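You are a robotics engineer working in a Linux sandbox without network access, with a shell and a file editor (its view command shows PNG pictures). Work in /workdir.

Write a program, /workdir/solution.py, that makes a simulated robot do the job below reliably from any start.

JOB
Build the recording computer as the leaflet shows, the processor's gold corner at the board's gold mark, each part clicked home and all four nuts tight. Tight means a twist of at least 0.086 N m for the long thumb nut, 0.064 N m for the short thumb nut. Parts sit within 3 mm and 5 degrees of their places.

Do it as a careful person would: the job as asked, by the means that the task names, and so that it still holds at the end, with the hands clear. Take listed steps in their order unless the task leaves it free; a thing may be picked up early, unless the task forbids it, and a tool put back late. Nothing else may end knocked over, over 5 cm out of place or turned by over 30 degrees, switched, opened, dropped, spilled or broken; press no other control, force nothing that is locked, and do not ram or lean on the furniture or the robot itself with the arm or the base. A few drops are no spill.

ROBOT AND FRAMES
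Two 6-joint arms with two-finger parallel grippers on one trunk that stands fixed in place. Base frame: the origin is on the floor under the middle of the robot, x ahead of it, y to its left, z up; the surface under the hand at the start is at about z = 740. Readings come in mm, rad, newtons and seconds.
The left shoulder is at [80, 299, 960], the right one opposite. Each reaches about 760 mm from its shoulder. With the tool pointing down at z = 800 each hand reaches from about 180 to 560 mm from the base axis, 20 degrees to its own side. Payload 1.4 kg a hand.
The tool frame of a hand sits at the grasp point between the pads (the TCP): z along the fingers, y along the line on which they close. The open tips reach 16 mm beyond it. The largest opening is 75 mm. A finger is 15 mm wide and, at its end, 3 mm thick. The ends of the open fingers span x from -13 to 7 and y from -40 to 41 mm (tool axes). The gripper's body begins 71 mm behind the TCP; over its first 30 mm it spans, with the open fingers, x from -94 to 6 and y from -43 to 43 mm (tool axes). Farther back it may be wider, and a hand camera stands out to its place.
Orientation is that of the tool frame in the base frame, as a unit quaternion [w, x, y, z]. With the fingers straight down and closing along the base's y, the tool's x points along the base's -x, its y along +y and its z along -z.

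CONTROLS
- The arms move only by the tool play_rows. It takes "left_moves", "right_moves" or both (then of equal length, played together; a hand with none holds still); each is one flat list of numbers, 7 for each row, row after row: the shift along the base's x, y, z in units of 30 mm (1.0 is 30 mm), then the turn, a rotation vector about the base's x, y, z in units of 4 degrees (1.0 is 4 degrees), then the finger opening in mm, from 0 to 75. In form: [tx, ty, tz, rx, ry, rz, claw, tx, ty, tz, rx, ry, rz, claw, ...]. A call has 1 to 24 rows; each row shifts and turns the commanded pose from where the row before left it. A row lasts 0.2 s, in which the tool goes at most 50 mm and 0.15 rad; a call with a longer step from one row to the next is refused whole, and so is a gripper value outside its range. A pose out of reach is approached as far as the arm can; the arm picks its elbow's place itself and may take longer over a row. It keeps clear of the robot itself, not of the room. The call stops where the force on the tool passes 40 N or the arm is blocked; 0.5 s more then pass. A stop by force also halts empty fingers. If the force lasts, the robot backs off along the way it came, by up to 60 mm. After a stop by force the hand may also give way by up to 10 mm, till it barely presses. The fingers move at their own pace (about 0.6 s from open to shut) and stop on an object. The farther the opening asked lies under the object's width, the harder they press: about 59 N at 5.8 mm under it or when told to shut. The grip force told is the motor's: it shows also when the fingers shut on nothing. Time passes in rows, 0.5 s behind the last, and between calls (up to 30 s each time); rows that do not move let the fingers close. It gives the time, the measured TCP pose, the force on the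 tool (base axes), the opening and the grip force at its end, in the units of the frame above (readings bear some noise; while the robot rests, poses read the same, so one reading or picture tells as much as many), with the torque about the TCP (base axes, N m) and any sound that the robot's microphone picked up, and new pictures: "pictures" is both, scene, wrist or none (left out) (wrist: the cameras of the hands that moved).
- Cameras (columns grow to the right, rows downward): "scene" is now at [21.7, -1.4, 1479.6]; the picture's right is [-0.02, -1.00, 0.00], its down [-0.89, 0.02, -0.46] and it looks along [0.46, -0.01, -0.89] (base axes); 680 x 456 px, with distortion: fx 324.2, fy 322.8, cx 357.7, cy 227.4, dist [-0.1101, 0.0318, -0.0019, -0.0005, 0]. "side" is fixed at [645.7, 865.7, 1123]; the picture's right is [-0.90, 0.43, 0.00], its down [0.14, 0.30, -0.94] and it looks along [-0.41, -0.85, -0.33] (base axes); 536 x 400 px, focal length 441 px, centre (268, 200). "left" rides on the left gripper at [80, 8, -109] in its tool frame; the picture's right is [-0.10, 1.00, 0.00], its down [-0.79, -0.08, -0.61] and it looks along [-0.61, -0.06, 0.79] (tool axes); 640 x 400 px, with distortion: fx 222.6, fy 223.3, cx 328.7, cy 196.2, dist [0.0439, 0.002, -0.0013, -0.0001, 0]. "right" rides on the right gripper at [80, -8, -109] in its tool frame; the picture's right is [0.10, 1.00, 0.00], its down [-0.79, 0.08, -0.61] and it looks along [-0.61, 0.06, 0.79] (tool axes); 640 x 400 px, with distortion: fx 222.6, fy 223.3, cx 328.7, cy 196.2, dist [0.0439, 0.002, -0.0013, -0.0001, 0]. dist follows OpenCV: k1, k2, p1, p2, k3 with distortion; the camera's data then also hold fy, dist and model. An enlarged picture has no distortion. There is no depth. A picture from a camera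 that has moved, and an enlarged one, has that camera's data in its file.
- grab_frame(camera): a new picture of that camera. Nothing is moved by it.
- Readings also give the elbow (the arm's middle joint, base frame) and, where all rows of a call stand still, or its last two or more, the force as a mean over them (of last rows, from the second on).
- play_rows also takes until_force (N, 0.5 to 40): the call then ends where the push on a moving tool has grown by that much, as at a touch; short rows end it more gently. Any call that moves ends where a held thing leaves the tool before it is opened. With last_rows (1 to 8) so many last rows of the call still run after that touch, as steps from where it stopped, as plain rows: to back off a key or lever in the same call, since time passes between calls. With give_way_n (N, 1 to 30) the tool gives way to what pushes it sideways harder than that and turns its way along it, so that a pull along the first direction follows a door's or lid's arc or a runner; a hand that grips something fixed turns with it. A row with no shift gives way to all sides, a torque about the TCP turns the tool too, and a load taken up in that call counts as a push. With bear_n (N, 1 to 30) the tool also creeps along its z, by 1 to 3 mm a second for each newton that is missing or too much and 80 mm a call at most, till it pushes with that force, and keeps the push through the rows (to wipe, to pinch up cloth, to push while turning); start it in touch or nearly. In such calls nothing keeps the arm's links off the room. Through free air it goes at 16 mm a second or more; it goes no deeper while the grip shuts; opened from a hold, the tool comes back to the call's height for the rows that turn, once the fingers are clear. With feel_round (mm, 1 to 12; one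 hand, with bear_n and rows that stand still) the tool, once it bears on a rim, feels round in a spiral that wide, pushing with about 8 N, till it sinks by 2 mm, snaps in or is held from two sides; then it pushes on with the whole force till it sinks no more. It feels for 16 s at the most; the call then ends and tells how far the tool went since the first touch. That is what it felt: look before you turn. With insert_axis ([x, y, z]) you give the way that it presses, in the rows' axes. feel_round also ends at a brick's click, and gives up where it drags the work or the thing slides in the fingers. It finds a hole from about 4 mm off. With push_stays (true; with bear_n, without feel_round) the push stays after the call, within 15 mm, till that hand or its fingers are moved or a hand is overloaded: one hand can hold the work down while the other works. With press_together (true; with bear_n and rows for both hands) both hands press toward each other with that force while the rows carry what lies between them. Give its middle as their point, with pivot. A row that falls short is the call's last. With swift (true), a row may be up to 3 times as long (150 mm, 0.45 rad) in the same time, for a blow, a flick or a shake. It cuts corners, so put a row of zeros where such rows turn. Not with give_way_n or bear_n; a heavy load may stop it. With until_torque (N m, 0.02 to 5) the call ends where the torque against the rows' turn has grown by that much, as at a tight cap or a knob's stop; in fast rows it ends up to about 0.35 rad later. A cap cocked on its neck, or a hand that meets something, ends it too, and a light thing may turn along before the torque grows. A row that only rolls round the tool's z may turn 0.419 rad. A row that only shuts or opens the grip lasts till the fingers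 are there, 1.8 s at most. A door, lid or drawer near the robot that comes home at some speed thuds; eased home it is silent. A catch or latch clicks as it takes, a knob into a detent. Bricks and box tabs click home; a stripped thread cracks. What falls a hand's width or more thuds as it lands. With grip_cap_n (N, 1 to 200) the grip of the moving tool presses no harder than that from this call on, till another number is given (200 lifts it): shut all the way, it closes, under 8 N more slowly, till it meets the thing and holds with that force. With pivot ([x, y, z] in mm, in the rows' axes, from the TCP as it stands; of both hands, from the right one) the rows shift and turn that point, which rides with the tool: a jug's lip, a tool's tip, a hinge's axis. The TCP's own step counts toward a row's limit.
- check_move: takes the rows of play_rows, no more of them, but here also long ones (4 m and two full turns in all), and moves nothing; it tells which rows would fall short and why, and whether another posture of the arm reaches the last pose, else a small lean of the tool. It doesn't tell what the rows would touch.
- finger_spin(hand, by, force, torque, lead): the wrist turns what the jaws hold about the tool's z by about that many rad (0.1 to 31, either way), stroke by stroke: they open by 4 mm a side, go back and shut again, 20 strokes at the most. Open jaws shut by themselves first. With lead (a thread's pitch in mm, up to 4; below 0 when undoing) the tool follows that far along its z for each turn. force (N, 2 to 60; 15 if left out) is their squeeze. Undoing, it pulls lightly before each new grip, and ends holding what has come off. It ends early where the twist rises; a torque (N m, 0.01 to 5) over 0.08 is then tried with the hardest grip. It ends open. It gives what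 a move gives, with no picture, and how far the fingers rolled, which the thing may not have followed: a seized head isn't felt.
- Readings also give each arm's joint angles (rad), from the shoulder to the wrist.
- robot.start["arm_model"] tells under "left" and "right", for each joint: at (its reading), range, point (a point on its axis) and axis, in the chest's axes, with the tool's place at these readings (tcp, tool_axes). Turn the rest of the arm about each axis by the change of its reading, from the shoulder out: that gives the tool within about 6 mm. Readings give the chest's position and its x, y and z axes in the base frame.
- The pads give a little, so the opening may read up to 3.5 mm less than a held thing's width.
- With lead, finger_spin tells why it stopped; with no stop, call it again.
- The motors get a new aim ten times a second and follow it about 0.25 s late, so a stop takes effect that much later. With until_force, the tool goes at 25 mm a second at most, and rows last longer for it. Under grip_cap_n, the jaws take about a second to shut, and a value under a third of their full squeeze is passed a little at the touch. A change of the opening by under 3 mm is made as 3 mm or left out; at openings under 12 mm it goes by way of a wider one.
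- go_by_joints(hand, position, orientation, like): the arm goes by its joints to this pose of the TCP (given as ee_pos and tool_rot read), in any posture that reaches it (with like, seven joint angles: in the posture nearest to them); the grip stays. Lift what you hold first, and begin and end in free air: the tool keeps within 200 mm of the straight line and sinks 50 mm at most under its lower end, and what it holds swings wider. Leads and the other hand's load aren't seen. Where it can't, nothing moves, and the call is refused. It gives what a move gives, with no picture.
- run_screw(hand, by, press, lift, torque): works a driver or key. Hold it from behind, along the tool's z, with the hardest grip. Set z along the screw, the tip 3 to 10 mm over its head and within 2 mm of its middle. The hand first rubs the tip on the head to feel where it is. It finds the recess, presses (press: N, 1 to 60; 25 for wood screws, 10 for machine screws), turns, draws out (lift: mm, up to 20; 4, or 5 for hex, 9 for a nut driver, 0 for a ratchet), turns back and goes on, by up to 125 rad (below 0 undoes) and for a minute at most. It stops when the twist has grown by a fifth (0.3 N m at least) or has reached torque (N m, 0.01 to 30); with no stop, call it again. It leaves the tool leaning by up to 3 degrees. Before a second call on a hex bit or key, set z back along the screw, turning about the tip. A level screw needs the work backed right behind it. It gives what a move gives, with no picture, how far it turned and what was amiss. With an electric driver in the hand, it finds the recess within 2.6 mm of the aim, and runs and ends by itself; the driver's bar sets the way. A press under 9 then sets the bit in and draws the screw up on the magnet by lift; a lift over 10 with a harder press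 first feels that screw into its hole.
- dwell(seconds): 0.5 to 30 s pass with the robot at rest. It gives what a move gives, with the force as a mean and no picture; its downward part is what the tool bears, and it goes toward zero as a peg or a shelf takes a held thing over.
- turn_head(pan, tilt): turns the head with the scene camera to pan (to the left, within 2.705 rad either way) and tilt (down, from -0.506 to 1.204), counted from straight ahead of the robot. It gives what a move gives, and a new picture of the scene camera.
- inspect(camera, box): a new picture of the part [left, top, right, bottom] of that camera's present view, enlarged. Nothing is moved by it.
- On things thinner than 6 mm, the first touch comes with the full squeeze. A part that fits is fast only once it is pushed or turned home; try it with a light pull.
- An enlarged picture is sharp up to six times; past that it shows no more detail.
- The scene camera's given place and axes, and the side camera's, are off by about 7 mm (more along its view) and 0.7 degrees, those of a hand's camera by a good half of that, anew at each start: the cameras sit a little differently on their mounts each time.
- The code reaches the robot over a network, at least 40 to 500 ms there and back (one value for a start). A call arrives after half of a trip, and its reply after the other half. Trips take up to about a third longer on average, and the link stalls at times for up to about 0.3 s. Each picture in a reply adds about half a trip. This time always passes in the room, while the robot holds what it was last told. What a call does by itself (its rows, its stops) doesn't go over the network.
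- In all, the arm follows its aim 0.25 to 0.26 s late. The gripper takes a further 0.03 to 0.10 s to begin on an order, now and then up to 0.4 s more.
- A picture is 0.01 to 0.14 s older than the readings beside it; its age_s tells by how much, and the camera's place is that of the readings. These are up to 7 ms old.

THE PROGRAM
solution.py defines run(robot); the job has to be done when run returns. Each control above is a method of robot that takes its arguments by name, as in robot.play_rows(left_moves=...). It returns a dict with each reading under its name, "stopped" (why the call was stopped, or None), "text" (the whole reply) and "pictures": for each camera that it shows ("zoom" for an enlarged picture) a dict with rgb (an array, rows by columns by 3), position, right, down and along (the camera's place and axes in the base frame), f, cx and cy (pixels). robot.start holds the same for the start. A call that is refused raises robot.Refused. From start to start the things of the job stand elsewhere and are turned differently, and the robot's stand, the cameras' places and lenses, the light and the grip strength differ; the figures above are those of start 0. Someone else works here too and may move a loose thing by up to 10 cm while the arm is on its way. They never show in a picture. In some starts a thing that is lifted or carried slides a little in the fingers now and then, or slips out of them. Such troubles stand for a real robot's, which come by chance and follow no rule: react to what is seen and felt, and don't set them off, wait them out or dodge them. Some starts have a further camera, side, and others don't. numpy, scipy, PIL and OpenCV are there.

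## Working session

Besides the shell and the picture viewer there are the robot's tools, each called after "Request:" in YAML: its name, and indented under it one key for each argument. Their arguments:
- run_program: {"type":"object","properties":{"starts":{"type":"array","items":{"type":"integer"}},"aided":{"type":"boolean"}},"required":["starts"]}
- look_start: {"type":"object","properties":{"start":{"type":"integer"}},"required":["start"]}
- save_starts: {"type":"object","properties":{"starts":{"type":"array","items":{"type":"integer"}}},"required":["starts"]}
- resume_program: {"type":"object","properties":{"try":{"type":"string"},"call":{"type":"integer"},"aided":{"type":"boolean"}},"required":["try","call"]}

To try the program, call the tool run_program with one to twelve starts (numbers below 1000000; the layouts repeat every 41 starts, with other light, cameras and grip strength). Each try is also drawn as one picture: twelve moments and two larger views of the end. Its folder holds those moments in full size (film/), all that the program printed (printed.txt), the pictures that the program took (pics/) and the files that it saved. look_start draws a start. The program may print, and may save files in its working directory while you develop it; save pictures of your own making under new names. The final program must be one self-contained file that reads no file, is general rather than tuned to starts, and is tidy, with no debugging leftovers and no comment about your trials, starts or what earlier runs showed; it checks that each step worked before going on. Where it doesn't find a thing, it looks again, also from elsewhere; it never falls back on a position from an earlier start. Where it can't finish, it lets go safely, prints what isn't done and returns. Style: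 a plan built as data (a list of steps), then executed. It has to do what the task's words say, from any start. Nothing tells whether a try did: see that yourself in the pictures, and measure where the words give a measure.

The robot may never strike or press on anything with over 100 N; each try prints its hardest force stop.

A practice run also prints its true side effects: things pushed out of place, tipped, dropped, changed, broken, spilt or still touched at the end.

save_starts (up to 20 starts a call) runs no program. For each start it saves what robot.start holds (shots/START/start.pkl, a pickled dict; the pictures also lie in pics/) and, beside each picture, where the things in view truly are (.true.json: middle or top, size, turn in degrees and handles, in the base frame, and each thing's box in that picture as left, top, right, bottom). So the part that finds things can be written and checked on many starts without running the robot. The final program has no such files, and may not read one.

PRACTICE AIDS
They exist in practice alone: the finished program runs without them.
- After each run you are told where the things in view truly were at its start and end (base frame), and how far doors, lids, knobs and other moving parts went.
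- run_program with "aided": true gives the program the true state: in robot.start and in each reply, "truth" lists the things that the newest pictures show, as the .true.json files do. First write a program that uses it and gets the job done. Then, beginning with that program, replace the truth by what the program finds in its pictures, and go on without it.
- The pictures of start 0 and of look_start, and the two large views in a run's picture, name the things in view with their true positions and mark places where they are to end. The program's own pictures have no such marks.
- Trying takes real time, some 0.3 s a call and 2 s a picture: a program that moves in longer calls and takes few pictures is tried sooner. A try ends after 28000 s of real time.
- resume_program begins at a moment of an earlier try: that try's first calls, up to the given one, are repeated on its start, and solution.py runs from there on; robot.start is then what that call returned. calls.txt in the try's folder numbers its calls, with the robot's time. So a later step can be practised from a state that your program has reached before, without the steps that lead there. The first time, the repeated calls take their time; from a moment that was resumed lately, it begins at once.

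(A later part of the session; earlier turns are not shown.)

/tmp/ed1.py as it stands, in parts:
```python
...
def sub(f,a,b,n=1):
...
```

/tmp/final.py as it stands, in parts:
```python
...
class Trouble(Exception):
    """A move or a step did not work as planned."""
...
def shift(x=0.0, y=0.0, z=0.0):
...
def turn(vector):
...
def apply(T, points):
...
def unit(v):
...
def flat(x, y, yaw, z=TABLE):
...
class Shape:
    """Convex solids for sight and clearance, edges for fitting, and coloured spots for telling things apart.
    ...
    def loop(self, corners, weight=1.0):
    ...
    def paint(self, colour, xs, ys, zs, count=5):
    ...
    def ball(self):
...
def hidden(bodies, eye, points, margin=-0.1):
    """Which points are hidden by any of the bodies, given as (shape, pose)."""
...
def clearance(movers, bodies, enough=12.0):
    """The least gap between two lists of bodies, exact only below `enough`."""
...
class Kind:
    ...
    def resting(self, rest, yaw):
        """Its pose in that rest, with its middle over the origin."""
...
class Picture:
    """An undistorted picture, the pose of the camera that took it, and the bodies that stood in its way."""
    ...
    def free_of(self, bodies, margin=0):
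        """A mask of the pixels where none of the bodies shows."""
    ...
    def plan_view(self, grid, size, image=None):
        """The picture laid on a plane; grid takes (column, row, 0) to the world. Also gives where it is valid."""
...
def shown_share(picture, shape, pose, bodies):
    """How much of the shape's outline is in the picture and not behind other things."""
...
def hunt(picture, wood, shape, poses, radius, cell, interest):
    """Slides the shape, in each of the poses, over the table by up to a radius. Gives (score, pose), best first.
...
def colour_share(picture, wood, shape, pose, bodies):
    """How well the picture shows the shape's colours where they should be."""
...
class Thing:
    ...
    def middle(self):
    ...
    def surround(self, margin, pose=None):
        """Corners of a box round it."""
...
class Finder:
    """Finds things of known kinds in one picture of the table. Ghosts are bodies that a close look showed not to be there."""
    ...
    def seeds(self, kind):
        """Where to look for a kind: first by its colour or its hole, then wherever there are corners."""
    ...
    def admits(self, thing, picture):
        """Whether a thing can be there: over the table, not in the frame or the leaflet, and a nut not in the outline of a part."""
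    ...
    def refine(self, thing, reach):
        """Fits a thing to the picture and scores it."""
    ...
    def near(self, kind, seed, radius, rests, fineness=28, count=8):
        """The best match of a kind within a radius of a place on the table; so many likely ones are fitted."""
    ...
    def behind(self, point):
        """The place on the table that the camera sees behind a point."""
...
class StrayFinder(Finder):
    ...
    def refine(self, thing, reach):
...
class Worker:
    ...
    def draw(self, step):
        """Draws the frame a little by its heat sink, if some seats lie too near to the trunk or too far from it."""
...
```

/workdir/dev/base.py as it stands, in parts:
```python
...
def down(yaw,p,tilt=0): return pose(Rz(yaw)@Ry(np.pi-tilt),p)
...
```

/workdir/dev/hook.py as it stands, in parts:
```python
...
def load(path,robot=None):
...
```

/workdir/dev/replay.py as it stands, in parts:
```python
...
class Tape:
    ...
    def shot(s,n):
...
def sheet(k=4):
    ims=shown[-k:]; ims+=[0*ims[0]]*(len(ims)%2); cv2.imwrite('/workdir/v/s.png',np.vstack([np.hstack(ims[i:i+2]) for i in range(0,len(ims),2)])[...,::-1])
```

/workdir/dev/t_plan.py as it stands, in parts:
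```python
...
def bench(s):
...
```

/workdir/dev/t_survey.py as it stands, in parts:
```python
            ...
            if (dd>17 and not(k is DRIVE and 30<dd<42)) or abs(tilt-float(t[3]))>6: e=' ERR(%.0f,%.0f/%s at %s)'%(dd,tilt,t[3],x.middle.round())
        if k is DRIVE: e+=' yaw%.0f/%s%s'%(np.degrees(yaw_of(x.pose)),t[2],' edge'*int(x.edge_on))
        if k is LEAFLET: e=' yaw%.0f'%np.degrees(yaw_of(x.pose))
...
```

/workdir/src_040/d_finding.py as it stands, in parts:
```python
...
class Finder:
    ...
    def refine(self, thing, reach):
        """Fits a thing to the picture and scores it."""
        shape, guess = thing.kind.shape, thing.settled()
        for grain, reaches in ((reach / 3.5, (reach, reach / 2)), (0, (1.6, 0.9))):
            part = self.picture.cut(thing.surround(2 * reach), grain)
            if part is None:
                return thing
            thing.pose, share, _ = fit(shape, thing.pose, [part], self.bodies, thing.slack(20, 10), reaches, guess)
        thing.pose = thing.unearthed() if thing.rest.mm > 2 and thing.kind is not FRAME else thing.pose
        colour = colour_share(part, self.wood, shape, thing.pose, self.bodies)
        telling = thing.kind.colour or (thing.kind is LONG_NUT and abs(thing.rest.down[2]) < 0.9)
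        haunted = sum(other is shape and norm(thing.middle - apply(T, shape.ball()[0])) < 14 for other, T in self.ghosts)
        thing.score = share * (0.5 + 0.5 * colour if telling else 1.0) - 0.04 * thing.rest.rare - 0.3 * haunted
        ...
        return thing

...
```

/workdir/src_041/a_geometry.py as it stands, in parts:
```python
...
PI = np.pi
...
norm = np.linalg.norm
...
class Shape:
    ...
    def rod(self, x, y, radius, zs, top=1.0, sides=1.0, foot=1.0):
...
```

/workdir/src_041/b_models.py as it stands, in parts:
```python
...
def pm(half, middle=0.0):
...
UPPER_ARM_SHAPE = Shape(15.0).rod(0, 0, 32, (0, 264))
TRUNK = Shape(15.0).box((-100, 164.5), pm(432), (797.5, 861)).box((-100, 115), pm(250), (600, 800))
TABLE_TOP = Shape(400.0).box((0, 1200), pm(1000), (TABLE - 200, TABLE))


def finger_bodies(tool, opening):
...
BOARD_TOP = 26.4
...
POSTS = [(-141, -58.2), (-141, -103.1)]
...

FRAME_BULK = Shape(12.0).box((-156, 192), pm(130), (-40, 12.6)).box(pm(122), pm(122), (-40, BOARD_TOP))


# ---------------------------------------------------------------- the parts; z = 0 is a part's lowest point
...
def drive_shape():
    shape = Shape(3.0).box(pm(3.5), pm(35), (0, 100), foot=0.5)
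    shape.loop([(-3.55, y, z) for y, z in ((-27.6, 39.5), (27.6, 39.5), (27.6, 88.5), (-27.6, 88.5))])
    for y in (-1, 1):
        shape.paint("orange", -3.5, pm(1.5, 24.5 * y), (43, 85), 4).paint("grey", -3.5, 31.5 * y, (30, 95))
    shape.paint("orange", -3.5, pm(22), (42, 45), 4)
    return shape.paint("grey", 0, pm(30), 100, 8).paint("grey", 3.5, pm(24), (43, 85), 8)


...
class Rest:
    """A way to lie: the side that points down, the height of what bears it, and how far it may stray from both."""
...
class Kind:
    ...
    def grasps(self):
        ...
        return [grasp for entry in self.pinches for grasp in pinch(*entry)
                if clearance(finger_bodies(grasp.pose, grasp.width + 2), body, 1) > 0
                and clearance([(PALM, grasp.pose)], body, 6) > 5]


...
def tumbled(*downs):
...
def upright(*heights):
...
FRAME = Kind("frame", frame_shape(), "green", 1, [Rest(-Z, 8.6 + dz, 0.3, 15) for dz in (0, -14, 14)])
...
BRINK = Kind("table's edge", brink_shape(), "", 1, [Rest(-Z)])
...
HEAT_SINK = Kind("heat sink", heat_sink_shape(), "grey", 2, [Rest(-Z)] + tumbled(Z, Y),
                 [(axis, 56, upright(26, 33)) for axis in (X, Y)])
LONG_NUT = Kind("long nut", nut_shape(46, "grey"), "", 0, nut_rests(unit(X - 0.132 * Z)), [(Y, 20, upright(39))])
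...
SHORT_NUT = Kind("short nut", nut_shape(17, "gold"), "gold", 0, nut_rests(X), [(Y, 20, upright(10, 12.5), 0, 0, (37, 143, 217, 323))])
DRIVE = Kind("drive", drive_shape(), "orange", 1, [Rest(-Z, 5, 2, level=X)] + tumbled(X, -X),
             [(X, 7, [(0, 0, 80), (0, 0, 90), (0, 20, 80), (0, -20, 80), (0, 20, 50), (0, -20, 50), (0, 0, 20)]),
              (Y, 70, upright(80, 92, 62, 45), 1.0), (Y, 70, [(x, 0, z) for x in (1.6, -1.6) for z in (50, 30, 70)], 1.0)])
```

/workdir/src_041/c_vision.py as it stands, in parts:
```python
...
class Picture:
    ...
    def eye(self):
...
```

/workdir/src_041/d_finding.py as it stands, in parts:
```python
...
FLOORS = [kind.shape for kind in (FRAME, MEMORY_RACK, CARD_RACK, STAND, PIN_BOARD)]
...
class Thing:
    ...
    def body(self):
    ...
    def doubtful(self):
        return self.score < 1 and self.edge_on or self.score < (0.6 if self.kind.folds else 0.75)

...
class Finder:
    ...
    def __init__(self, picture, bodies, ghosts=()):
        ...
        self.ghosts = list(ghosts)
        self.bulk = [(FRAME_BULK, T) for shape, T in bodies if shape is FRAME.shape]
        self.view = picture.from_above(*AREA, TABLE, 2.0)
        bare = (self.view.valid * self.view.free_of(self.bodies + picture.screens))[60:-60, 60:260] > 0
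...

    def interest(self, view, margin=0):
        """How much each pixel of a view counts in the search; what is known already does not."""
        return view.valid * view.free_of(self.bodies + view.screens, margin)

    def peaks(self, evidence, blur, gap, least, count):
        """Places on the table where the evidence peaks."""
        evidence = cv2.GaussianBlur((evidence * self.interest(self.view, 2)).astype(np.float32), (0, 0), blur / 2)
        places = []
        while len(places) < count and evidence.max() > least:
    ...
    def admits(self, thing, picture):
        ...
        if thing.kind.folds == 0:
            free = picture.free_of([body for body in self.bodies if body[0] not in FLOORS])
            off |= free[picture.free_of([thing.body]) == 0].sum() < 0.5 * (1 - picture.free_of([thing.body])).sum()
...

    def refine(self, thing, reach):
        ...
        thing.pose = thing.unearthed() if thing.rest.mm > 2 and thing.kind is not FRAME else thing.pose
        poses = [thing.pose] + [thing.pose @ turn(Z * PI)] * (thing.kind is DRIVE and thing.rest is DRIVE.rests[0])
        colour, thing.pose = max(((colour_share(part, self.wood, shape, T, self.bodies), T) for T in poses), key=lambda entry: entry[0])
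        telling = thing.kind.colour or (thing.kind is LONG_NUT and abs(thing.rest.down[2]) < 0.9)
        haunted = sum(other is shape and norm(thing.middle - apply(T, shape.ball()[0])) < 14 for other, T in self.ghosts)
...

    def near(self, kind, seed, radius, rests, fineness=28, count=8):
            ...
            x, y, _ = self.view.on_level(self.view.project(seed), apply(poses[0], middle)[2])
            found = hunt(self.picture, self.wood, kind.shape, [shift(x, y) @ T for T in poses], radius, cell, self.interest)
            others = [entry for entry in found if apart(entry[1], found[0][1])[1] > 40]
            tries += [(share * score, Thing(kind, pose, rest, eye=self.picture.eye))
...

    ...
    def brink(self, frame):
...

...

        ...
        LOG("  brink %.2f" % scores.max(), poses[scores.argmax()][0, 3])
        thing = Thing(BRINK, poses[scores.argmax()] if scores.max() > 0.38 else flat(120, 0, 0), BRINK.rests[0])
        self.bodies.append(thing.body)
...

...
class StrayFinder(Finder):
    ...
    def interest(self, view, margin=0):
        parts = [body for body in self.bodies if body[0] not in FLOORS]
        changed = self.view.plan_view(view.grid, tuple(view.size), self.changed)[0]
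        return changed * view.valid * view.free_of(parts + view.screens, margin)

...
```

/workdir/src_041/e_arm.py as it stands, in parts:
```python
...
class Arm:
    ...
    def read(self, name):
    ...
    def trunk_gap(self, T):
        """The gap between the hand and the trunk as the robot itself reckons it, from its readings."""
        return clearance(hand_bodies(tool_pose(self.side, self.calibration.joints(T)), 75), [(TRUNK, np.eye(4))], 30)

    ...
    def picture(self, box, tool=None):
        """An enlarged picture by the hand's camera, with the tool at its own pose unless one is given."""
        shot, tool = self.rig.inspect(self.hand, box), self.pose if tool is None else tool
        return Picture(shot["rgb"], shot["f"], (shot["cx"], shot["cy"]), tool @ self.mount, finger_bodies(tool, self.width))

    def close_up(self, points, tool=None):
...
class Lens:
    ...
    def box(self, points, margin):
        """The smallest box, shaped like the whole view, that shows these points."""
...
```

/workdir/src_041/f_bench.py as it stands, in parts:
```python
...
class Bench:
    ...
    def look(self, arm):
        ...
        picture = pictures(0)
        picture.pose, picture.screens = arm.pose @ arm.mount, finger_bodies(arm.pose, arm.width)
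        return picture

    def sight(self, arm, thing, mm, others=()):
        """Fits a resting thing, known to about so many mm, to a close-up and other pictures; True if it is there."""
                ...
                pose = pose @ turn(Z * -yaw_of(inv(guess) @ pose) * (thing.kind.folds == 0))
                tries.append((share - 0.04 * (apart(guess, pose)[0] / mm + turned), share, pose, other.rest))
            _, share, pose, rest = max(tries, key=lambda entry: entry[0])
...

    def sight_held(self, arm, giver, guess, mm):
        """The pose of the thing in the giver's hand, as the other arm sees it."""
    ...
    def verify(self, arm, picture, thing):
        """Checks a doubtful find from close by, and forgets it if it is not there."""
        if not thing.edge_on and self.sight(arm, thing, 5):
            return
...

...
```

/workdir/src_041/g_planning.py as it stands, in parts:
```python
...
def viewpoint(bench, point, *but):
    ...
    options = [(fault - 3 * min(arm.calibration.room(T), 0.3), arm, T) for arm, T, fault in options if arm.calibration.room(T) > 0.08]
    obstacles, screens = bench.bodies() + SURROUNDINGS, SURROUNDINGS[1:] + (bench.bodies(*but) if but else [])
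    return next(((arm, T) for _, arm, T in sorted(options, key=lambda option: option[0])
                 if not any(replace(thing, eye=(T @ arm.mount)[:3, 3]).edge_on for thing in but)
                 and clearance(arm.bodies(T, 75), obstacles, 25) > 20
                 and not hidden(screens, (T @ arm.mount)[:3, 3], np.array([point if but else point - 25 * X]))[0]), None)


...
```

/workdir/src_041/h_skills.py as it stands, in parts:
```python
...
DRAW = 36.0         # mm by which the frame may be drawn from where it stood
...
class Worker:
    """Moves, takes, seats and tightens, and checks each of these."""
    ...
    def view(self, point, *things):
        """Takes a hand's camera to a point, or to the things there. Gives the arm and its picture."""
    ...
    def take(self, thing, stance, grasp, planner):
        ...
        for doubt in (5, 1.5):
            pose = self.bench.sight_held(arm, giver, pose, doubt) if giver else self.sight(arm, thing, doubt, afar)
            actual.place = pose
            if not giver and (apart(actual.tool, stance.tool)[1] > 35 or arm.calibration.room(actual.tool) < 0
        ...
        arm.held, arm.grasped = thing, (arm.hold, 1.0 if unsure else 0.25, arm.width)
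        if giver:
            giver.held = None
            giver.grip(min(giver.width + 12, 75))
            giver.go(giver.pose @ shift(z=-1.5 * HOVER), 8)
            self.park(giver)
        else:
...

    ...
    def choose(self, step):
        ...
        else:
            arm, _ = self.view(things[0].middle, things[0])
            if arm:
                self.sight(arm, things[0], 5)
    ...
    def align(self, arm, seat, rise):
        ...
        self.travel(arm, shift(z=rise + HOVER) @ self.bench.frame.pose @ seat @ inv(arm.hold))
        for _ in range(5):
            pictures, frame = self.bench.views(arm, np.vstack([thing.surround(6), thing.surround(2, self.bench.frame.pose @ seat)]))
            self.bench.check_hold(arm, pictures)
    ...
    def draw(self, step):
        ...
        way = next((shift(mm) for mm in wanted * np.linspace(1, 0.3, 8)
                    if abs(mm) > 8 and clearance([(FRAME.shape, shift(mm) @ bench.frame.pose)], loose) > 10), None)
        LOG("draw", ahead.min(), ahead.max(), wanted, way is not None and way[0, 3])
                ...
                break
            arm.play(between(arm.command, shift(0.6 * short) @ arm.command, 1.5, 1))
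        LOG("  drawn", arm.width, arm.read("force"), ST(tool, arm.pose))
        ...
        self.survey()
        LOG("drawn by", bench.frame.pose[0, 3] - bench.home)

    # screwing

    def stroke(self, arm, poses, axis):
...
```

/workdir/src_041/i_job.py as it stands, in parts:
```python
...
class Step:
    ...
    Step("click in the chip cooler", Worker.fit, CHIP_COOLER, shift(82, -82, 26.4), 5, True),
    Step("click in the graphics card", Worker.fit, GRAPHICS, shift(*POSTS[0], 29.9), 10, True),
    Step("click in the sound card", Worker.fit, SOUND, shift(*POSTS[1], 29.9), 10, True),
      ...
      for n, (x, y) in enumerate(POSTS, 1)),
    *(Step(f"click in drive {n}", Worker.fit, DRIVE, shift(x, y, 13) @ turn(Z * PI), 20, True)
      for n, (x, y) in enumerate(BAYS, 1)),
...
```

```bash
cd /workdir/dev && cat > t_s64.py <<'E'
"""t_s64.py RUN START CALL x y : replays a search picture; seeds and the score at a true place"""
from ck import *
run,s,c=sys.argv[1:4]; xy=np.array(sys.argv[4:6],float)
pic,things,lost=load('/workdir/runs/%s_start%s/d%04d_search.pkl'%(run,s,int(c))); pic.rgb=cv2.imdecode(pic.rgb,1)
if 'TR' in os.environ: pic.screens=list(pic.screens)+[(TRUNK,np.eye(4))]
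bodies=[t.body for t in things]
print([(t.kind.name,t.middle.round().tolist()) for t in things if t.kind in (PIN_BOARD,LONG_NUT,BRINK)])
f=Finder(pic,bodies); kind=LONG_NUT
print('behind true',f.behind(np.r_[xy,775]).round())
for seed in f.seeds(kind):
    t=f.near(kind,seed,0.5*kind.shape.ball()[1]+14,kind.rests)
    print(seed.round(),t and (round(t.score,2),t.middle.round(),t.rest.down.round(1),t.rest.height))
t=f.near(kind,f.behind(np.r_[xy,763]),20,kind.rests); print('true',t and (round(t.score,2),t.middle.round(),t.rest.down.round(1),t.rest.height))
t=f.refine(Thing(kind,shift(*xy)@kind.resting(kind.rests[0],0),kind.rests[0],eye=pic.eye),3); print('true2',round(t.score,2),t.middle.round(),f.admits(t,pic))
E
python t_s64.py 041 64 63 173 -159; python t_s64.py 041 64 74 173 -159
```

```text
[("table's edge", [45.0, 0.0, 738.0]), ('long nut', [220.0, -280.0, 763.0])]
behind true [ 118. -185.  740.]
[ 134. -412.  740.] (np.float64(0.56), array([ 172., -369.,  748.]), array([ 1. ,  0. , -0.1]), 0)
[ 172. -164.  740.] (np.float64(0.32), array([ 156., -133.,  746.]), array([ 1. ,  0. , -0.1]), 0)
[ 182. -270.  740.] (np.float64(0.39), array([ 181., -286.,  747.]), array([ 1. ,  0. , -0.1]), 0)
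[ 192. -204.  740.] (np.float64(0.33), array([ 191., -160.,  763.]), array([-0., -0., -1.]), 0)
[ 130. -186.  740.] (np.float64(0.29), array([ 176., -179.,  756.]), array([ 1. ,  0. , -0.1]), 10)
[ 130. -162.  740.] (np.float64(0.27), array([ 160., -186.,  747.]), array([ 1. ,  0. , -0.1]), 0)
[ 136. -410.  740.] (np.float64(0.59), array([ 185., -348.,  758.]), array([ 1. ,  0. , -0.1]), 10)
[ 178. -164.  740.] (np.float64(0.31), array([ 159., -182.,  747.]), array([ 1. ,  0. , -0.1]), 0)
[ 130. -432.  740.] (np.float64(0.54), array([ 164., -358.,  759.]), array([ 1. ,  0. , -0.1]), 10)
[ 212. -176.  740.] (np.float64(0.18), array([ 245., -148.,  773.]), array([-0., -0., -1.]), 10)
[ 130. -128.  740.] (np.float64(0.23), array([ 140., -145.,  749.]), array([ 1. ,  0. , -0.1]), 0)
[ 132. -208.  740.] (np.float64(0.21), array([ 179., -174.,  758.]), array([ 1. ,  0. , -0.1]), 10)
[ 192. -200.  740.] (np.float64(0.31), array([ 191., -160.,  763.]), array([0., 0., 1.]), 0)
[ 192. -256.  740.] (np.float64(0.38), array([ 196., -260.,  757.]), array([ 1. ,  0. , -0.1]), 10)
[ 130. -388.  740.] (np.float64(0.33), array([ 145., -367.,  748.]), array([ 1. ,  0. , -0.1]), 0)
[ 282. -256.  740.] (np.float64(0.12), array([ 311., -233.,  759.]), array([ 1. ,  0. , -0.1]), 10)
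true (np.float64(0.23), array([ 165., -181.,  749.]), array([ 1. ,  0. , -0.1]), 0)
true2 0.0 [ 171. -158.  763.] False
[("table's edge", [45.0, 0.0, 738.0]), ('long nut', [220.0, -280.0, 763.0])]
behind true [ 129. -185.  740.]
[ 152. -378.  740.] (np.float64(0.54), array([ 165., -360.,  758.]), array([ 1. ,  0. , -0.1]), 10)
[ 184. -210.  740.] (np.float64(0.43), array([ 195., -155.,  773.]), array([-0., -0., -1.]), 10)
[ 194. -256.  740.] (np.float64(0.37), array([ 188., -272.,  748.]), array([ 1. ,  0. , -0.1]), 0)
[134. -30. 740.] (np.float64(0.68), array([134., -32., 747.]), array([ 1. ,  0. , -0.1]), 0)
[ 130. -194.  740.] (np.float64(0.37), array([ 166., -181.,  748.]), array([ 1. ,  0. , -0.1]), 0)
[130.  38. 740.] (np.float64(0.61), array([165.,  21., 756.]), array([ 1. ,  0. , -0.1]), 10)
[ 152. -380.  740.] (np.float64(0.54), array([ 165., -360.,  758.]), array([ 1. ,  0. , -0.1]), 10)
[130. -76. 740.] (np.float64(0.53), array([134., -48., 747.]), array([ 1. ,  0. , -0.1]), 0)
[ 214. -174.  740.] (np.float64(0.45), array([ 227., -145.,  746.]), array([ 1. ,  0. , -0.1]), 0)
[ 130. -166.  740.] (np.float64(0.37), array([ 158., -135.,  758.]), array([ 1. ,  0. , -0.1]), 10)
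[ 180. -164.  740.] (np.float64(0.39), array([ 190., -169.,  763.]), array([-0., -0., -1.]), 0)
[130. -48. 740.] (np.float64(0.68), array([134., -32., 746.]), array([ 1. ,  0. , -0.1]), 0)
[130. -14. 740.] (np.float64(0.62), array([155.,  11., 746.]), array([ 1. ,  0. , -0.1]), 0)
[ 186. -102.  740.] (np.float64(0.3), array([ 226., -107.,  758.]), array([ 1. ,  0. , -0.1]), 10)
[ 130. -402.  740.] (np.float64(0.54), array([ 164., -359.,  759.]), array([ 1. ,  0. , -0.1]), 10)
[ 192. -198.  740.] (np.float64(0.42), array([ 195., -155.,  773.]), array([-0., -0., -1.]), 10)
true (np.float64(0.39), array([ 202., -161.,  773.]), array([-0., -0., -1.]), 10)
true2 0.77 [ 170. -157.  763.] True
```

```bash
cd /workdir && for s in 64 69 44 65; do grep -o "open computer frame [^;]*" runs/041_start$s/truth.txt | uniq | sed -n '1p;$p'; done; sed -n 50,60p src/c_vision.py; sed -n '/^def visible_edges/,/^def shown/p' src/c_vision.py; sed -n '/^def colour_share/,$p' src/c_vision.py; sed -n '/def patches/,/def matches/p' src/c_vision.py; grep -n "def paint" -A8 src/a_geometry.py;  grep -n "def loop" -A6 src/a_geometry.py; grep -n "def outline" -A14 src/a_geometry.py
```

```text
open computer frame [349.0, 47.0, 791.0] y2.0 t0
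open computer frame [369.0, 51.0, 791.0] y-1.0 t0
open computer frame [306.0, 21.0, 791.0] y-96.0 t0
open computer frame [366.0, 21.0, 791.0] y-96.0 t0
open computer frame [357.0, 131.0, 791.0] y-4.0 t0
open computer frame [381.0, 134.0, 791.0] y-7.0 t0
open computer frame [358.0, 86.0, 791.0] y165.0 t0
open computer frame [385.0, 85.0, 791.0] y168.0 t0
    def free_of(self, bodies, margin=0):
        """A mask of the pixels where none of the bodies shows."""
        mask = np.zeros(self.size[::-1], np.uint8)
        for shape, T in bodies:
            for corners in shape.corners:
                points = apply(T, corners)
                if apply(inv(self.pose), points)[:, 2].min() > 5:
                    cv2.fillConvexPoly(mask, cv2.convexHull(self.project(points).astype(np.int32)), 1)
        return 1 - cv2.dilate(mask, np.ones((2 * margin + 1,) * 2))

    @property
def visible_edges(picture, shape, pose, bodies):
    """Indices into the shape's outline, points, directions and weights of the edges that the picture should show."""
    rows = shape.outline(apply(inv(pose), picture.eye))
    points, tangents = apply(pose, rows[:, :3]), rows[:, 3:6] @ pose[:3, :3].T
    keep = np.flatnonzero(picture.inside(picture.project(points))
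                          & (abs((tangents * unit(points - picture.eye)).sum(1)) < 0.95))
    keep = keep[~hidden([(shape, pose)], picture.eye, points[keep])]
    keep = keep[~hidden(bodies, picture.eye, points[keep])]
    keep = keep[~hidden(picture.screens, picture.eye, points[keep], 0.5)]
    return keep, points[keep], tangents[keep], rows[keep, 7]


def shown_share(picture, shape, pose, bodies):
def colour_share(picture, wood, shape, pose, bodies):
    """How well the picture shows the shape's colours where they should be."""
    shares = []
    for colour, spots in shape.spots.items():
        points = apply(pose, spots)
        points = points[picture.inside(picture.project(points))]
        points = points[~hidden([(shape, pose)] + bodies + picture.screens, picture.eye, points)]
        if len(points) > 2:
            shares.append(likeness(sample(picture.smooth(), picture.project(points)), wood, colour).mean())
    return np.mean(shares) if shares else 0.5
    def patches(self, picture, bodies, most):
        """Middles of patches of the chart that the picture should show freely and sharply."""
        h = self.half
        cells = np.mgrid[h:self.size[0] - h:h, h:self.size[1] - h:h].reshape(2, -1).T
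        cells = cells[cv2.blur(self.valid.astype(np.float32), (2 * h + 1, 2 * h + 1))[cells[:, 1], cells[:, 0]] > 0.9]
        middles = self.points(cells)
        sight = middles - picture.eye
        coarse = picture.grain(middles) * norm(sight, axis=1) / np.maximum(-sight[:, 2], 1)
        cells = cells[picture.inside(picture.project(middles)) & (coarse < 4.0 * self.cell)]
        probes = self.points(cells[:, None] + 0.8 * h * np.array(list(itertools.product((-1, 0, 1), repeat=2))))
        free = picture.inside(picture.project(probes), 0).all(1)
        cells, probes = cells[free], probes[free]
        covered = hidden(bodies + picture.screens, picture.eye, probes.reshape(-1, 3) + 0.3 * Z).reshape(-1, 9)
        cells = cells[covered.sum(1) <= 1]
        return cells[np.random.default_rng(0).permutation(len(cells))[:most]]

    def matches(self, picture, cells, reach):
198:    def paint(self, colour, xs, ys, zs, count=5):
199-        grid = [np.linspace(*span, count) if np.ndim(span) else [span] for span in (xs, ys, zs)]
200-        return self.dots(colour, list(itertools.product(*grid)))
201-
202-    def dots(self, colour, points):
203-        self.spots[colour] = np.vstack([self.spots.get(colour, np.zeros((0, 3))), points])
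204-        return self
205-
206-    def outline(self, eye):
149:    def loop(self, corners, weight=1.0):
150-        for a, b in zip(corners, np.roll(corners, 1, axis=0)):
151-            self.line(a, b, weight)
152-        return self
153-
154-    def rect(self, xs, ys, z, weight=1.0):
155-        return self.loop([(xs[i], ys[j], z) for i, j in ((0, 0), (1, 0), (1, 1), (0, 1))], weight)
206:    def outline(self, eye):
207-        """Edge points, their directions and weights as seen from an eye, with the flanks of rods."""
208-        rows = [self.edges]
209-        for axis, radius, weight in self.rollers:
210-            aside = unit(np.cross(Z, eye - axis[0])) * radius
211-            rows += [np.c_[axis + s * aside, np.tile(np.r_[Z, weight, weight * 5 / len(axis) ** 0.6], (len(axis), 1))] for s in (1, -1)]
212-        return np.vstack(rows)
213-
214-    def hides(self, eye, points, margin=-0.1):
215-        """Which points lie behind or in the shape, grown by a margin, as seen from an eye."""
216-        hidden = np.zeros(len(points), bool)
217-        length = norm(points - eye, axis=1)
218-        ways = (points - eye) / np.maximum(length, 1e-6)[:, None]
219-        for planes, middle, size in self.solids:
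220-            depth = np.clip(ways @ (middle - eye), 0, length)
```

```bash
cd /workdir && cat > /tmp/e42.py <<'E'
exec(open('/tmp/ed1.py').read())
# symmetric drive
sub('b_models.py','''    shape.loop([(-3.55, y, z) for y, z in ((-27.6, 39.5), (27.6, 39.5), (27.6, 88.5), (-27.6, 88.5))])
    for y in (-1, 1):
        shape.paint("orange", -3.5, pm(1.5, 24.5 * y), (43, 85), 4).paint("grey", -3.5, 31.5 * y, (30, 95))
    shape.paint("orange", -3.5, pm(22), (42, 45), 4)
    return shape.paint("grey", 0, pm(30), 100, 8).paint("grey", 3.5, pm(24), (43, 85), 8)
''','''    for x in pm(3.55):
        shape.loop([(x, y, z) for y, z in ((-27.6, 39.5), (27.6, 39.5), (27.6, 88.5), (-27.6, 88.5))])
        shape.paint("orange", x, pm(22), (42, 45), 4)
        for y in (-1, 1):
            shape.paint("orange", x, pm(1.5, 24.5 * y), (43, 85), 4).paint("grey", x, 31.5 * y, (30, 95))
    return shape.paint("grey", 0, pm(30), 100, 8)
''')
sub('b_models.py','''DRIVE = Kind("drive", drive_shape(), "orange", 1, [Rest(-Z, 5, 2, level=X)] + tumbled(X, -X),
             [(X, 7, [(0, 0, 80), (0, 0, 90), (0, 20, 80), (0, -20, 80), (0, 20, 50), (0, -20, 50), (0, 0, 20)]),
              (Y, 70, upright(80, 92, 62, 45), 1.0), (Y, 70, [(x, 0, z) for x in (1.6, -1.6) for z in (50, 30, 70)], 1.0)])''',
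'''DRIVE = Kind("drive", drive_shape(), "orange", 2, [Rest(-Z, 5, 2, level=X)] + tumbled(X),
             [(X, 7, [(0, 0, 80), (0, 0, 90), (0, 20, 80), (0, 20, 50), (0, 0, 20)]),
              (Y, 70, upright(80, 92, 62, 45), 1.0), (Y, 70, [(1.6, 0, z) for z in (50, 30, 70)], 1.0)])''')
sub('d_finding.py','''    @property
    def edge_on(self):
        """Whether it is a drive that was seen from where its label's side cannot be told."""
        return self.kind is DRIVE and abs(unit(self.eye - self.middle) @ self.pose[:3, 0]) < 0.22

''','')
sub('d_finding.py','self.score < 1 and self.edge_on or self.score <','self.score <')
sub('d_finding.py','''        poses = [thing.pose] + [thing.pose @ turn(Z * PI)] * (thing.kind is DRIVE and thing.rest is DRIVE.rests[0])
        colour, thing.pose = max(((colour_share(part, self.wood, shape, T, self.bodies), T) for T in poses), key=lambda entry: entry[0])
''','''        colour = colour_share(part, self.wood, shape, thing.pose, self.bodies)
''')
sub('f_bench.py','if not thing.edge_on and self.sight(arm, thing, 5):','if self.sight(arm, thing, 5):')
sub('g_planning.py','''                 if not any(replace(thing, eye=(T @ arm.mount)[:3, 3]).edge_on for thing in but)
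                 and clearance(''','''                 if clearance(''')
sub('i_job.py','shift(x, y, 13) @ turn(Z * PI)','shift(x, y, 13)')
# masks
sub('b_models.py','''FRAME_BULK = Shape(12.0).box((-156, 192), pm(130), (-40, 12.6)).box(pm(122), pm(122), (-40, BOARD_TOP))
''','''FRAME_BULK = Shape(12.0).box((-156, 192), pm(130), (-40, 12.6)).box(pm(122), pm(122), (-40, BOARD_TOP))
FRAME_POSTS = Shape(12.0).rod(*POSTS[0], 6, (12.6, 102)).rod(*POSTS[1], 6, (12.6, 102))
''')
sub('d_finding.py','''        self.bulk = [(FRAME_BULK, T) for shape, T in bodies if shape is FRAME.shape]
''','''        self.bulk, self.posts = ([(part, T) for shape, T in bodies if shape is FRAME.shape] for part in (FRAME_BULK, FRAME_POSTS))
''')
sub('d_finding.py','''    def interest(self, view, margin=0):
        """How much each pixel of a view counts in the search; what is known already does not."""
        return view.valid * view.free_of(self.bodies + view.screens, margin)

    def peaks(self, evidence, blur, gap, least, count):
        """Places on the table where the evidence peaks."""
        evidence = cv2.GaussianBlur((evidence * self.interest(self.view, 2)).astype(np.float32), (0, 0), blur / 2)
''','''    def covers(self, *but):
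        """The known bodies, but for these shapes and for the drop if things on the table may show against it."""
        return [(shape, T) for shape, T in self.bodies if shape not in but and (shape is not BRINK.shape or self.picture.eye[0] < T[0, 3])]

    def interest(self, view, margin=0):
        """How much each pixel of a view counts in the search; what is known already does not."""
        return view.valid * view.free_of(self.covers() + view.screens, margin)

    def peaks(self, evidence, blur, gap, least, count):
        """Places on the table where the evidence peaks."""
        table = self.view.free_of([body for body in self.bodies if body[0] is BRINK.shape], 2)
        evidence = cv2.GaussianBlur((evidence * table * self.interest(self.view, 2)).astype(np.float32), (0, 0), blur / 2)
''')
sub('d_finding.py','free = picture.free_of([body for body in self.bodies if body[0] not in FLOORS])','free = picture.free_of(self.covers(*FLOORS) + self.posts)')
sub('d_finding.py','''        parts = [body for body in self.bodies if body[0] not in FLOORS]
        changed = self.view.plan_view(view.grid, tuple(view.size), self.changed)[0]
        return changed * view.valid * view.free_of(parts + view.screens, margin)''','''        changed = self.view.plan_view(view.grid, tuple(view.size), self.changed)[0]
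        return changed * view.valid * view.free_of(self.covers(*FLOORS) + self.posts + view.screens, margin)''')
sub('d_finding.py','flat(120, 0, 0)','flat(140, 0, 0)')
# the trunk hides things from the hands' cameras too
sub('e_arm.py','''        return Picture(shot["rgb"], shot["f"], (shot["cx"], shot["cy"]), tool @ self.mount, finger_bodies(tool, self.width))
''','''        screens = finger_bodies(tool, self.width) + [TRUNK_BODY]
        return Picture(shot["rgb"], shot["f"], (shot["cx"], shot["cy"]), tool @ self.mount, screens)
''')
sub('b_models.py','''TABLE_TOP = Shape(400.0)''','''TRUNK_BODY = TRUNK, np.eye(4)
TABLE_TOP = Shape(400.0)''')
sub('e_arm.py','[(TRUNK, np.eye(4))]','[TRUNK_BODY]')
sub('f_bench.py','[(TRUNK, np.eye(4))]','[TRUNK_BODY]')
sub('g_planning.py','(TRUNK, np.eye(4))]','TRUNK_BODY]')
sub('g_planning.py','SURROUNDINGS[1:]','[TRUNK_BODY]',0)
sub('f_bench.py','arm.pose @ arm.mount, finger_bodies(arm.pose, arm.width)','arm.pose @ arm.mount, finger_bodies(arm.pose, arm.width) + [TRUNK_BODY]')
sub('h_skills.py','''            pose = self.bench.sight_held(arm, giver, pose, doubt) if giver else self.sight(arm, thing, doubt, afar)
''','''            if giver:
                pose = self.bench.sight_held(arm, giver, pose, doubt)
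            elif doubt == 5 or hidden([TRUNK_BODY], (arm.pose @ arm.mount)[:3, 3], apply(pose, thing.kind.shape.wire), 3).mean() < 0.4:
                pose = self.sight(arm, thing, doubt, afar)
''')
sub('f_bench.py','''                tries.append((share - 0.04''','''                share *= clearance([(thing.kind.shape, pose)], [(FRAME_BULK, self.frame.pose)], 0) > -5
                tries.append((share - 0.04''')
sub('h_skills.py','''            arm, _ = self.view(things[0].middle, things[0])
''','''            arm = things[0].score < 1 and self.view(things[0].middle, things[0])[0]
''')
# drawing the frame
sub('i_job.py','''    Step("click in the graphics card"''','''    Step("bring the cards' slots into easy reach", Worker.draw, HEAT_SINK),
    Step("click in the graphics card"''')
sub('h_skills.py','if abs(mm) > 8 and','if abs(mm) > 12 and')
sub('h_skills.py','''        for _ in range(5):
            LOG("  drawn"''','''        for _ in range(8):
            LOG("  drawn"''')
sub('h_skills.py','shift(0.6 * short) @ arm.command','shift(np.clip(0.6 * short, -9, 9)) @ arm.command')
sub('h_skills.py','''        LOG("drawn by", bench.frame.pose[0, 3] - bench.home)
''','''        LOG("drawn by", bench.frame.pose[0, 3] - bench.home)
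        if abs(bench.frame.pose[0, 3] - bench.home) > DRAW + 12:
            raise Trouble("the frame has slid too far")
''')
E
python /tmp/e42.py && sed -i "s/ edge'\*int(x.edge_on)/'/" dev/t_survey.py && sed -n 44p dev/t_survey.py; grep -n "TRUNK, np.eye" src/*.py; cd dev; sed -i 's/if .TR. in os.environ: pic.screens=list(pic.screens)+\[(TRUNK,np.eye(4))\]/pic.screens=list(pic.screens)+[TRUNK_BODY]\nfor t in things:\n    if t.kind is BRINK and t.pose[0,3]<125: t.pose=flat(140,0,0)/' t_s64.py; python t_s64.py 041 64 63 173 -159; python t_s64.py 041 64 74 173 -159
```

```text
        if k is DRIVE: e+=' yaw%.0f/%s%s'%(np.degrees(yaw_of(x.pose)),t[2],'')
src/b_models.py:42:TRUNK_BODY = TRUNK, np.eye(4)
[("table's edge", [65.0, 0.0, 738.0]), ('long nut', [220.0, -280.0, 763.0])]
behind true [ 118. -185.  740.]
[ 182. -270.  740.] (np.float64(0.39), array([ 181., -286.,  747.]), array([ 1. ,  0. , -0.1]), 0)
[ 192. -204.  740.] (np.float64(0.17), array([ 192., -208.,  763.]), array([-0., -0., -1.]), 0)
[ 192. -370.  740.] (np.float64(0.52), array([ 178., -374.,  748.]), array([ 1. ,  0. , -0.1]), 0)
[ 206. -604.  740.] (np.float64(0.02), array([ 218., -501.,  773.]), array([0., 0., 1.]), 10)
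[ 192. -256.  740.] (np.float64(0.38), array([ 196., -260.,  757.]), array([ 1. ,  0. , -0.1]), 10)
[ 194. -202.  740.] (np.float64(0.16), array([ 192., -208.,  763.]), array([-0., -0., -1.]), 0)
[ 282. -256.  740.] (np.float64(0.12), array([ 311., -233.,  759.]), array([ 1. ,  0. , -0.1]), 10)
[ 344. -252.  740.] (np.float64(0.27), array([ 356., -252.,  757.]), array([ 1. ,  0. , -0.1]), 10)
[ 344. -352.  740.] (np.float64(0.31), array([ 330., -344.,  757.]), array([ 1. ,  0. , -0.1]), 10)
[ 346. -314.  740.] (np.float64(0.09), array([ 349., -265.,  758.]), array([ 1. ,  0. , -0.1]), 10)
[ 216. -646.  740.] (np.float64(0.03), array([ 223., -522.,  763.]), array([-0., -0., -1.]), 0)
[ 152. -406.  740.] (np.float64(0.54), array([ 177., -361.,  758.]), array([ 1. ,  0. , -0.1]), 10)
[ 346. -430.  740.] (np.float64(0.28), array([ 331., -356.,  758.]), array([ 1. ,  0. , -0.1]), 10)
[ 178. -218.  740.] (np.float64(0.2), array([ 200., -200.,  763.]), array([0., 0., 1.]), 0)
[ 304. -252.  740.] (np.float64(0.24), array([ 310., -245.,  758.]), array([ 1. ,  0. , -0.1]), 10)
[ 244. -264.  740.] (np.float64(0.24), array([ 245., -267.,  758.]), array([ 1. ,  0. , -0.1]), 10)
true (np.float64(0.29), array([ 174., -186.,  748.]), array([ 1. ,  0. , -0.1]), 0)
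true2 0.8 [ 171. -158.  763.] True
[("table's edge", [65.0, 0.0, 738.0]), ('long nut', [220.0, -280.0, 763.0])]
behind true [ 129. -185.  740.]
[ 152. -378.  740.] (np.float64(0.54), array([ 165., -360.,  758.]), array([ 1. ,  0. , -0.1]), 10)
[ 184. -210.  740.] (np.float64(0.17), array([ 187., -206.,  763.]), array([0., 0., 1.]), 0)
[ 194. -256.  740.] (np.float64(0.37), array([ 188., -272.,  748.]), array([ 1. ,  0. , -0.1]), 0)
[ 194. -362.  740.] (np.float64(0.35), array([ 174., -361.,  749.]), array([ 1. ,  0. , -0.1]), 0)
[ 154. -380.  740.] (np.float64(0.54), array([ 164., -360.,  758.]), array([ 1. ,  0. , -0.1]), 10)
[ 286. -100.  740.] (np.float64(0.38), array([ 301., -105.,  759.]), array([ 1. ,  0. , -0.1]), 10)
[ 184. -382.  740.] (np.float64(0.48), array([ 172., -361.,  758.]), array([ 1. ,  0. , -0.1]), 10)
[ 216. -178.  740.] (np.float64(0.43), array([ 231., -140.,  756.]), array([ 1. ,  0. , -0.1]), 10)
[ 192. -200.  740.] (np.float64(0.28), array([ 190., -195.,  763.]), array([-0., -0., -1.]), 0)
[ 338. -252.  740.] None
[ 194. -254.  740.] (np.float64(0.37), array([ 190., -269.,  748.]), array([ 1. ,  0. , -0.1]), 0)
[ 282. -250.  740.] None
[ 312. -244.  740.] (np.float64(0.18), array([ 340., -223.,  748.]), array([ 1. ,  0. , -0.1]), 0)
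[ 244. -256.  740.] (np.float64(0.27), array([ 238., -196.,  773.]), array([-0., -0., -1.]), 10)
[ 212. -384.  740.] (np.float64(0.52), array([ 200., -334.,  758.]), array([ 1. ,  0. , -0.1]), 10)
[ 256. -142.  740.] (np.float64(0.4), array([ 238., -134.,  757.]), array([ 1. ,  0. , -0.1]), 10)
true (np.float64(0.17), array([ 188., -180.,  758.]), array([ 1. ,  0. , -0.1]), 10)
true2 0.77 [ 170. -157.  763.] True
```

```bash
cd /workdir && cat > /tmp/e43.py <<'E'
exec(open('/tmp/ed1.py').read())
sub('b_models.py','''TRUNK = Shape(15.0).box((-100, 164.5), pm(432), (797.5, 861)).box((-100, 115), pm(250), (600, 800))
TRUNK_BODY = TRUNK, np.eye(4)
''','''SHOULDERS = (-100, 164.5), pm(432), (797.5, 861)
TRUNK = Shape(15.0).box(*SHOULDERS).box((-100, 115), pm(250), (600, 800))
TRUNK_BODY, OVERHANG = (TRUNK, np.eye(4)), (Shape(100.0).box(*SHOULDERS), np.eye(4))
''')
sub('e_arm.py','finger_bodies(tool, self.width) + [TRUNK_BODY]','finger_bodies(tool, self.width) + [OVERHANG]')
sub('f_bench.py','finger_bodies(arm.pose, arm.width) + [TRUNK_BODY]','finger_bodies(arm.pose, arm.width) + [OVERHANG]')
sub('h_skills.py','hidden([TRUNK_BODY], (arm.pose','hidden([OVERHANG], (arm.pose')
E
python /tmp/e43.py; cd dev; sed -i 's/+\[TRUNK_BODY\]/+[OVERHANG]/' t_s64.py; python t_s64.py 041 64 63 173 -159 | sed 's/np.float64//; s/array//g'; python t_s64.py 041 64 74 173 -159| sed 's/np.float64//; s/array//g'
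```

```text
[("table's edge", [65.0, 0.0, 738.0]), ('long nut', [220.0, -280.0, 763.0])]
behind true [ 118. -185.  740.]
[ 172. -164.  740.] ((0.46), ([ 182., -152.,  773.]), ([-0., -0., -1.]), 10)
[ 182. -270.  740.] ((0.39), ([ 181., -286.,  747.]), ([ 1. ,  0. , -0.1]), 0)
[ 192. -204.  740.] ((0.34), ([ 190., -160.,  763.]), ([-0., -0., -1.]), 0)
[ 192. -370.  740.] ((0.52), ([ 178., -374.,  748.]), ([ 1. ,  0. , -0.1]), 0)
[ 178. -164.  740.] ((0.51), ([ 189., -151.,  773.]), ([-0., -0., -1.]), 10)
[ 212. -176.  740.] ((0.18), ([ 245., -148.,  773.]), ([-0., -0., -1.]), 10)
[ 192. -200.  740.] ((0.32), ([ 190., -160.,  763.]), ([0., 0., 1.]), 0)
[ 192. -256.  740.] ((0.38), ([ 196., -260.,  757.]), ([ 1. ,  0. , -0.1]), 10)
[ 282. -256.  740.] ((0.12), ([ 311., -233.,  759.]), ([ 1. ,  0. , -0.1]), 10)
[ 344. -252.  740.] ((0.27), ([ 356., -252.,  757.]), ([ 1. ,  0. , -0.1]), 10)
[ 160. -178.  740.] ((0.84), ([ 171., -158.,  763.]), ([-0., -0., -1.]), 0)
[ 344. -352.  740.] ((0.31), ([ 330., -344.,  757.]), ([ 1. ,  0. , -0.1]), 10)
[ 346. -314.  740.] ((0.09), ([ 349., -265.,  758.]), ([ 1. ,  0. , -0.1]), 10)
[ 200. -156.  740.] ((0.27), ([ 207., -163.,  773.]), ([-0., -0., -1.]), 10)
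[ 226. -158.  740.] ((0.2), ([ 243., -149.,  773.]), ([-0., -0., -1.]), 10)
[ 216. -646.  740.] ((0.03), ([ 223., -522.,  763.]), ([-0., -0., -1.]), 0)
true ((0.81), ([ 171., -158.,  763.]), ([-0., -0., -1.]), 0)
true2 0.8 [ 171. -158.  763.] True
[("table's edge", [65.0, 0.0, 738.0]), ('long nut', [220.0, -280.0, 763.0])]
behind true [ 129. -185.  740.]
[ 152. -378.  740.] ((0.54), ([ 165., -360.,  758.]), ([ 1. ,  0. , -0.1]), 10)
[ 184. -210.  740.] ((0.43), ([ 179., -163.,  763.]), ([0., 0., 1.]), 0)
[ 194. -256.  740.] ((0.37), ([ 188., -272.,  748.]), ([ 1. ,  0. , -0.1]), 0)
[ 194. -362.  740.] ((0.35), ([ 174., -361.,  749.]), ([ 1. ,  0. , -0.1]), 0)
[ 214. -174.  740.] ((0.45), ([ 227., -145.,  746.]), ([ 1. ,  0. , -0.1]), 0)
[ 154. -380.  740.] ((0.54), ([ 164., -360.,  758.]), ([ 1. ,  0. , -0.1]), 10)
[ 180. -164.  740.] ((0.37), ([ 178., -175.,  758.]), ([ 1. ,  0. , -0.1]), 10)
[ 186. -102.  740.] ((0.3), ([ 226., -107.,  758.]), ([ 1. ,  0. , -0.1]), 10)
[ 192. -198.  740.] ((0.38), ([ 194., -159.,  773.]), ([-0., -0., -1.]), 10)
[ 286. -100.  740.] ((0.38), ([ 301., -105.,  759.]), ([ 1. ,  0. , -0.1]), 10)
[ 184. -382.  740.] ((0.48), ([ 172., -361.,  758.]), ([ 1. ,  0. , -0.1]), 10)
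[ 208. -106.  740.] ((0.31), ([ 240., -109.,  749.]), ([ 1. ,  0. , -0.1]), 0)
[152. -46. 740.] ((0.71), ([146., -32., 756.]), ([ 1. ,  0. , -0.1]), 10)
[ 338. -252.  740.] None
[ 194. -254.  740.] ((0.37), ([ 190., -269.,  748.]), ([ 1. ,  0. , -0.1]), 0)
[ 282. -250.  740.] None
true ((0.76), ([ 170., -157.,  763.]), ([-0., -0., -1.]), 0)
true2 0.77 [ 170. -157.  763.] True
```

```bash
cd /workdir && cat > /tmp/e44.py <<'E'
exec(open('/tmp/ed1.py').read())
sub('b_models.py','.rod(*POSTS[0], 6, (12.6, 102)).rod(*POSTS[1], 6, (12.6, 102))','.rod(*POSTS[0], 9, (12.6, 102)).rod(*POSTS[1], 9, (12.6, 102))')
sub('d_finding.py','''            found = hunt(self.picture, self.wood, kind.shape, [shift(x, y) @ T for T in poses], radius, cell, self.interest)
''','''            reach = radius + (kind is LONG_NUT) * min(0.7 * norm(seed[:2] - (x, y)), 25)
            found = hunt(self.picture, self.wood, kind.shape, [shift(x, y) @ T for T in poses], reach, cell, self.interest)
''')
E
python /tmp/e44.py; cd dev; for c in 63 74; do python t_s64.py 041 64 $c 173 -159 | sed 's/np.float64//; s/array//g' | grep -E "\(0\.[5-9]"; done; cat t_survey.py | sed -n 1,60p
```

```text
[ 172. -164.  740.] ((0.54), ([ 164., -161.,  763.]), ([-0., -0., -1.]), 0)
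[ 178. -164.  740.] ((0.54), ([ 163., -161.,  763.]), ([-0., -0., -1.]), 0)
[ 160. -178.  740.] ((0.82), ([ 170., -158.,  763.]), ([-0., -0., -1.]), 0)
true ((0.81), ([ 171., -158.,  763.]), ([-0., -0., -1.]), 0)
[ 152. -378.  740.] ((0.54), ([ 165., -360.,  758.]), ([ 1. ,  0. , -0.1]), 10)
[ 194. -362.  740.] ((0.54), ([ 165., -359.,  759.]), ([ 1. ,  0. , -0.1]), 10)
[ 154. -380.  740.] ((0.54), ([ 164., -360.,  758.]), ([ 1. ,  0. , -0.1]), 10)
[152. -46. 740.] ((0.71), ([146., -32., 756.]), ([ 1. ,  0. , -0.1]), 10)
true ((0.76), ([ 170., -157.,  763.]), ([-0., -0., -1.]), 0)
"""t_survey.py RUN:START ... : first survey from a run's pictures"""
from hook import *
from i_job import *
import json,re
NAMES={'frame':'open computer frame','fan':'cooling fan','long nut':'long thumb nut','short nut':'short thumb nut'}
def tiles(d):
    fs=sorted(glob.glob(d+'/pics/*_zoom.json'),key=lambda f:int(f.split('/')[-1].split('_')[0])); out=[]
    for f in fs:
        j=json.load(open(f))
        if j['position'][2]<1300: break
        out.append(Picture(cv2.imread(f[:-5]+'.png')[...,::-1].copy(),j['f'],(j['cx'],j['cy']),camera_pose(j)))
    return out
def truth(d):
    T={}
    for l in open(d+'/truth.txt'):
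        if int(l.split()[0])>8: break
        for e in l.split(' ',1)[1].strip().split('; '):
            m=re.match(r'(.*) \[(.*)\] y(\S+) t(\S+)',e); T[(m[1],m[2])]=(m[1],np.array(eval(m[2])),m[3],m[4])
    return list(T.values())
class Fake:
    def __init__(s): s.start=pickle.load(open('/workdir/shots/0/start.pkl','rb'))
def parked():
    rig=Rig(Fake())
    for a in rig.arms: a.calibration.q=joints_for(a.side,Worker.parking(a))
    return Bench(rig,[]).screens()
class R:
    arms=[]
    def call(s,*a,**k): return {'pictures':{'scene':s.shot}}
def bench_of(d):
    t=tiles(d); M=mosaic(t); M.screens=parked(); r=R(); P=t[0].pose
    r.shot=dict(position=P[:3,3],right=P[:3,0],down=P[:3,1],along=P[:3,2])
    b=Bench(r,PARTS); b.panorama=lambda:M; b.survey(); del b.panorama
    return b,M
if __name__=='__main__':
  ims=[]
  for a in sys.argv[1:]:
    run,s=a.split(':'); d='/workdir/runs/%s_start%s'%(run,s); t0=time.time(); b,M=bench_of(d); tr=truth(d); out=[]
    off=np.r_[[t for t in tr if 'frame' in t[0]][0][1][:2]-apply(b.frame.pose,[18,0,0])[:2],0]
    for x in b.things[1:]:
        k=x.kind; c=[t for t in tr if t[0]==NAMES.get(k.name,k.name)]; e=''
        if c:
            t=min(c,key=lambda t:norm(x.middle+off-t[1])); dd=norm(x.middle+off-t[1]); tilt=np.degrees(np.arccos(np.clip(x.pose[2,2],-1,1)))
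            if (dd>17 and not(k is DRIVE and 30<dd<42)) or abs(tilt-float(t[3]))>6: e=' ERR(%.0f,%.0f/%s at %s)'%(dd,tilt,t[3],x.middle.round())
        if k is DRIVE: e+=' yaw%.0f/%s%s'%(np.degrees(yaw_of(x.pose)),t[2],'')
        if k is LEAFLET: e=' yaw%.0f'%np.degrees(yaw_of(x.pose))
        if e or 0<x.score<0.55 or k is LONG_NUT: out.append('%s %.2f%s'%(k.name,x.score,e))
    print(s,'%.0fs'%(time.time()-t0),[k.name for k in b.missing()],', '.join(out),flush=True)
    pickle.dump([(x.kind.name,x.pose,x.kind.rests.index(x.rest) if x.rest in x.kind.rests else 0) for x in b.things],open('found%d.pkl'%(int(s)%41),'wb'))
    c=M.cut(np.array([[130,-600,740],[130,-120,740],[480,-120,740],[480,-600,740]]),0.7); ims.append(cv2.resize(draw(c,b.bodies()),(480,400)))
  ims=ims[:6]; ims+=[0*ims[0]]*(-len(ims)%3); cv2.imwrite('/workdir/v/s%s.png'%os.environ.get('O',''),np.vstack([np.hstack(ims[i:i+3]) for i in range(0,len(ims),3)])[...,::-1])
```

```bash
cd /workdir/dev && cat > /tmp/v.py <<'E'
from ck import *
pic,things,lost=load('/workdir/runs/041_start64/d0074_search.pkl'); pic.rgb=cv2.imdecode(pic.rgb,1)
pic.screens=list(pic.screens)+[OVERHANG]
for t in things:
    if t.kind is BRINK: t.pose=flat(140,0,0)
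f=Finder(pic,[t.body for t in things]); t=f.near(LONG_NUT,np.array([152.,-46,740]),26,LONG_NUT.rests)
print(t.score,shown_share(pic,t.kind.shape,t.pose,f.bodies))
c=pic.cut(t.surround(25),0); im=draw(c,[t.body,things[0].body]); cv2.imwrite('/workdir/v/s.png',cv2.resize(im,None,fx=3,fy=3)[...,::-1])
E
cp /tmp/v.py tmp_v.py; python tmp_v.py
```

```text
0.4098649304980633 0.5043810933049174
```

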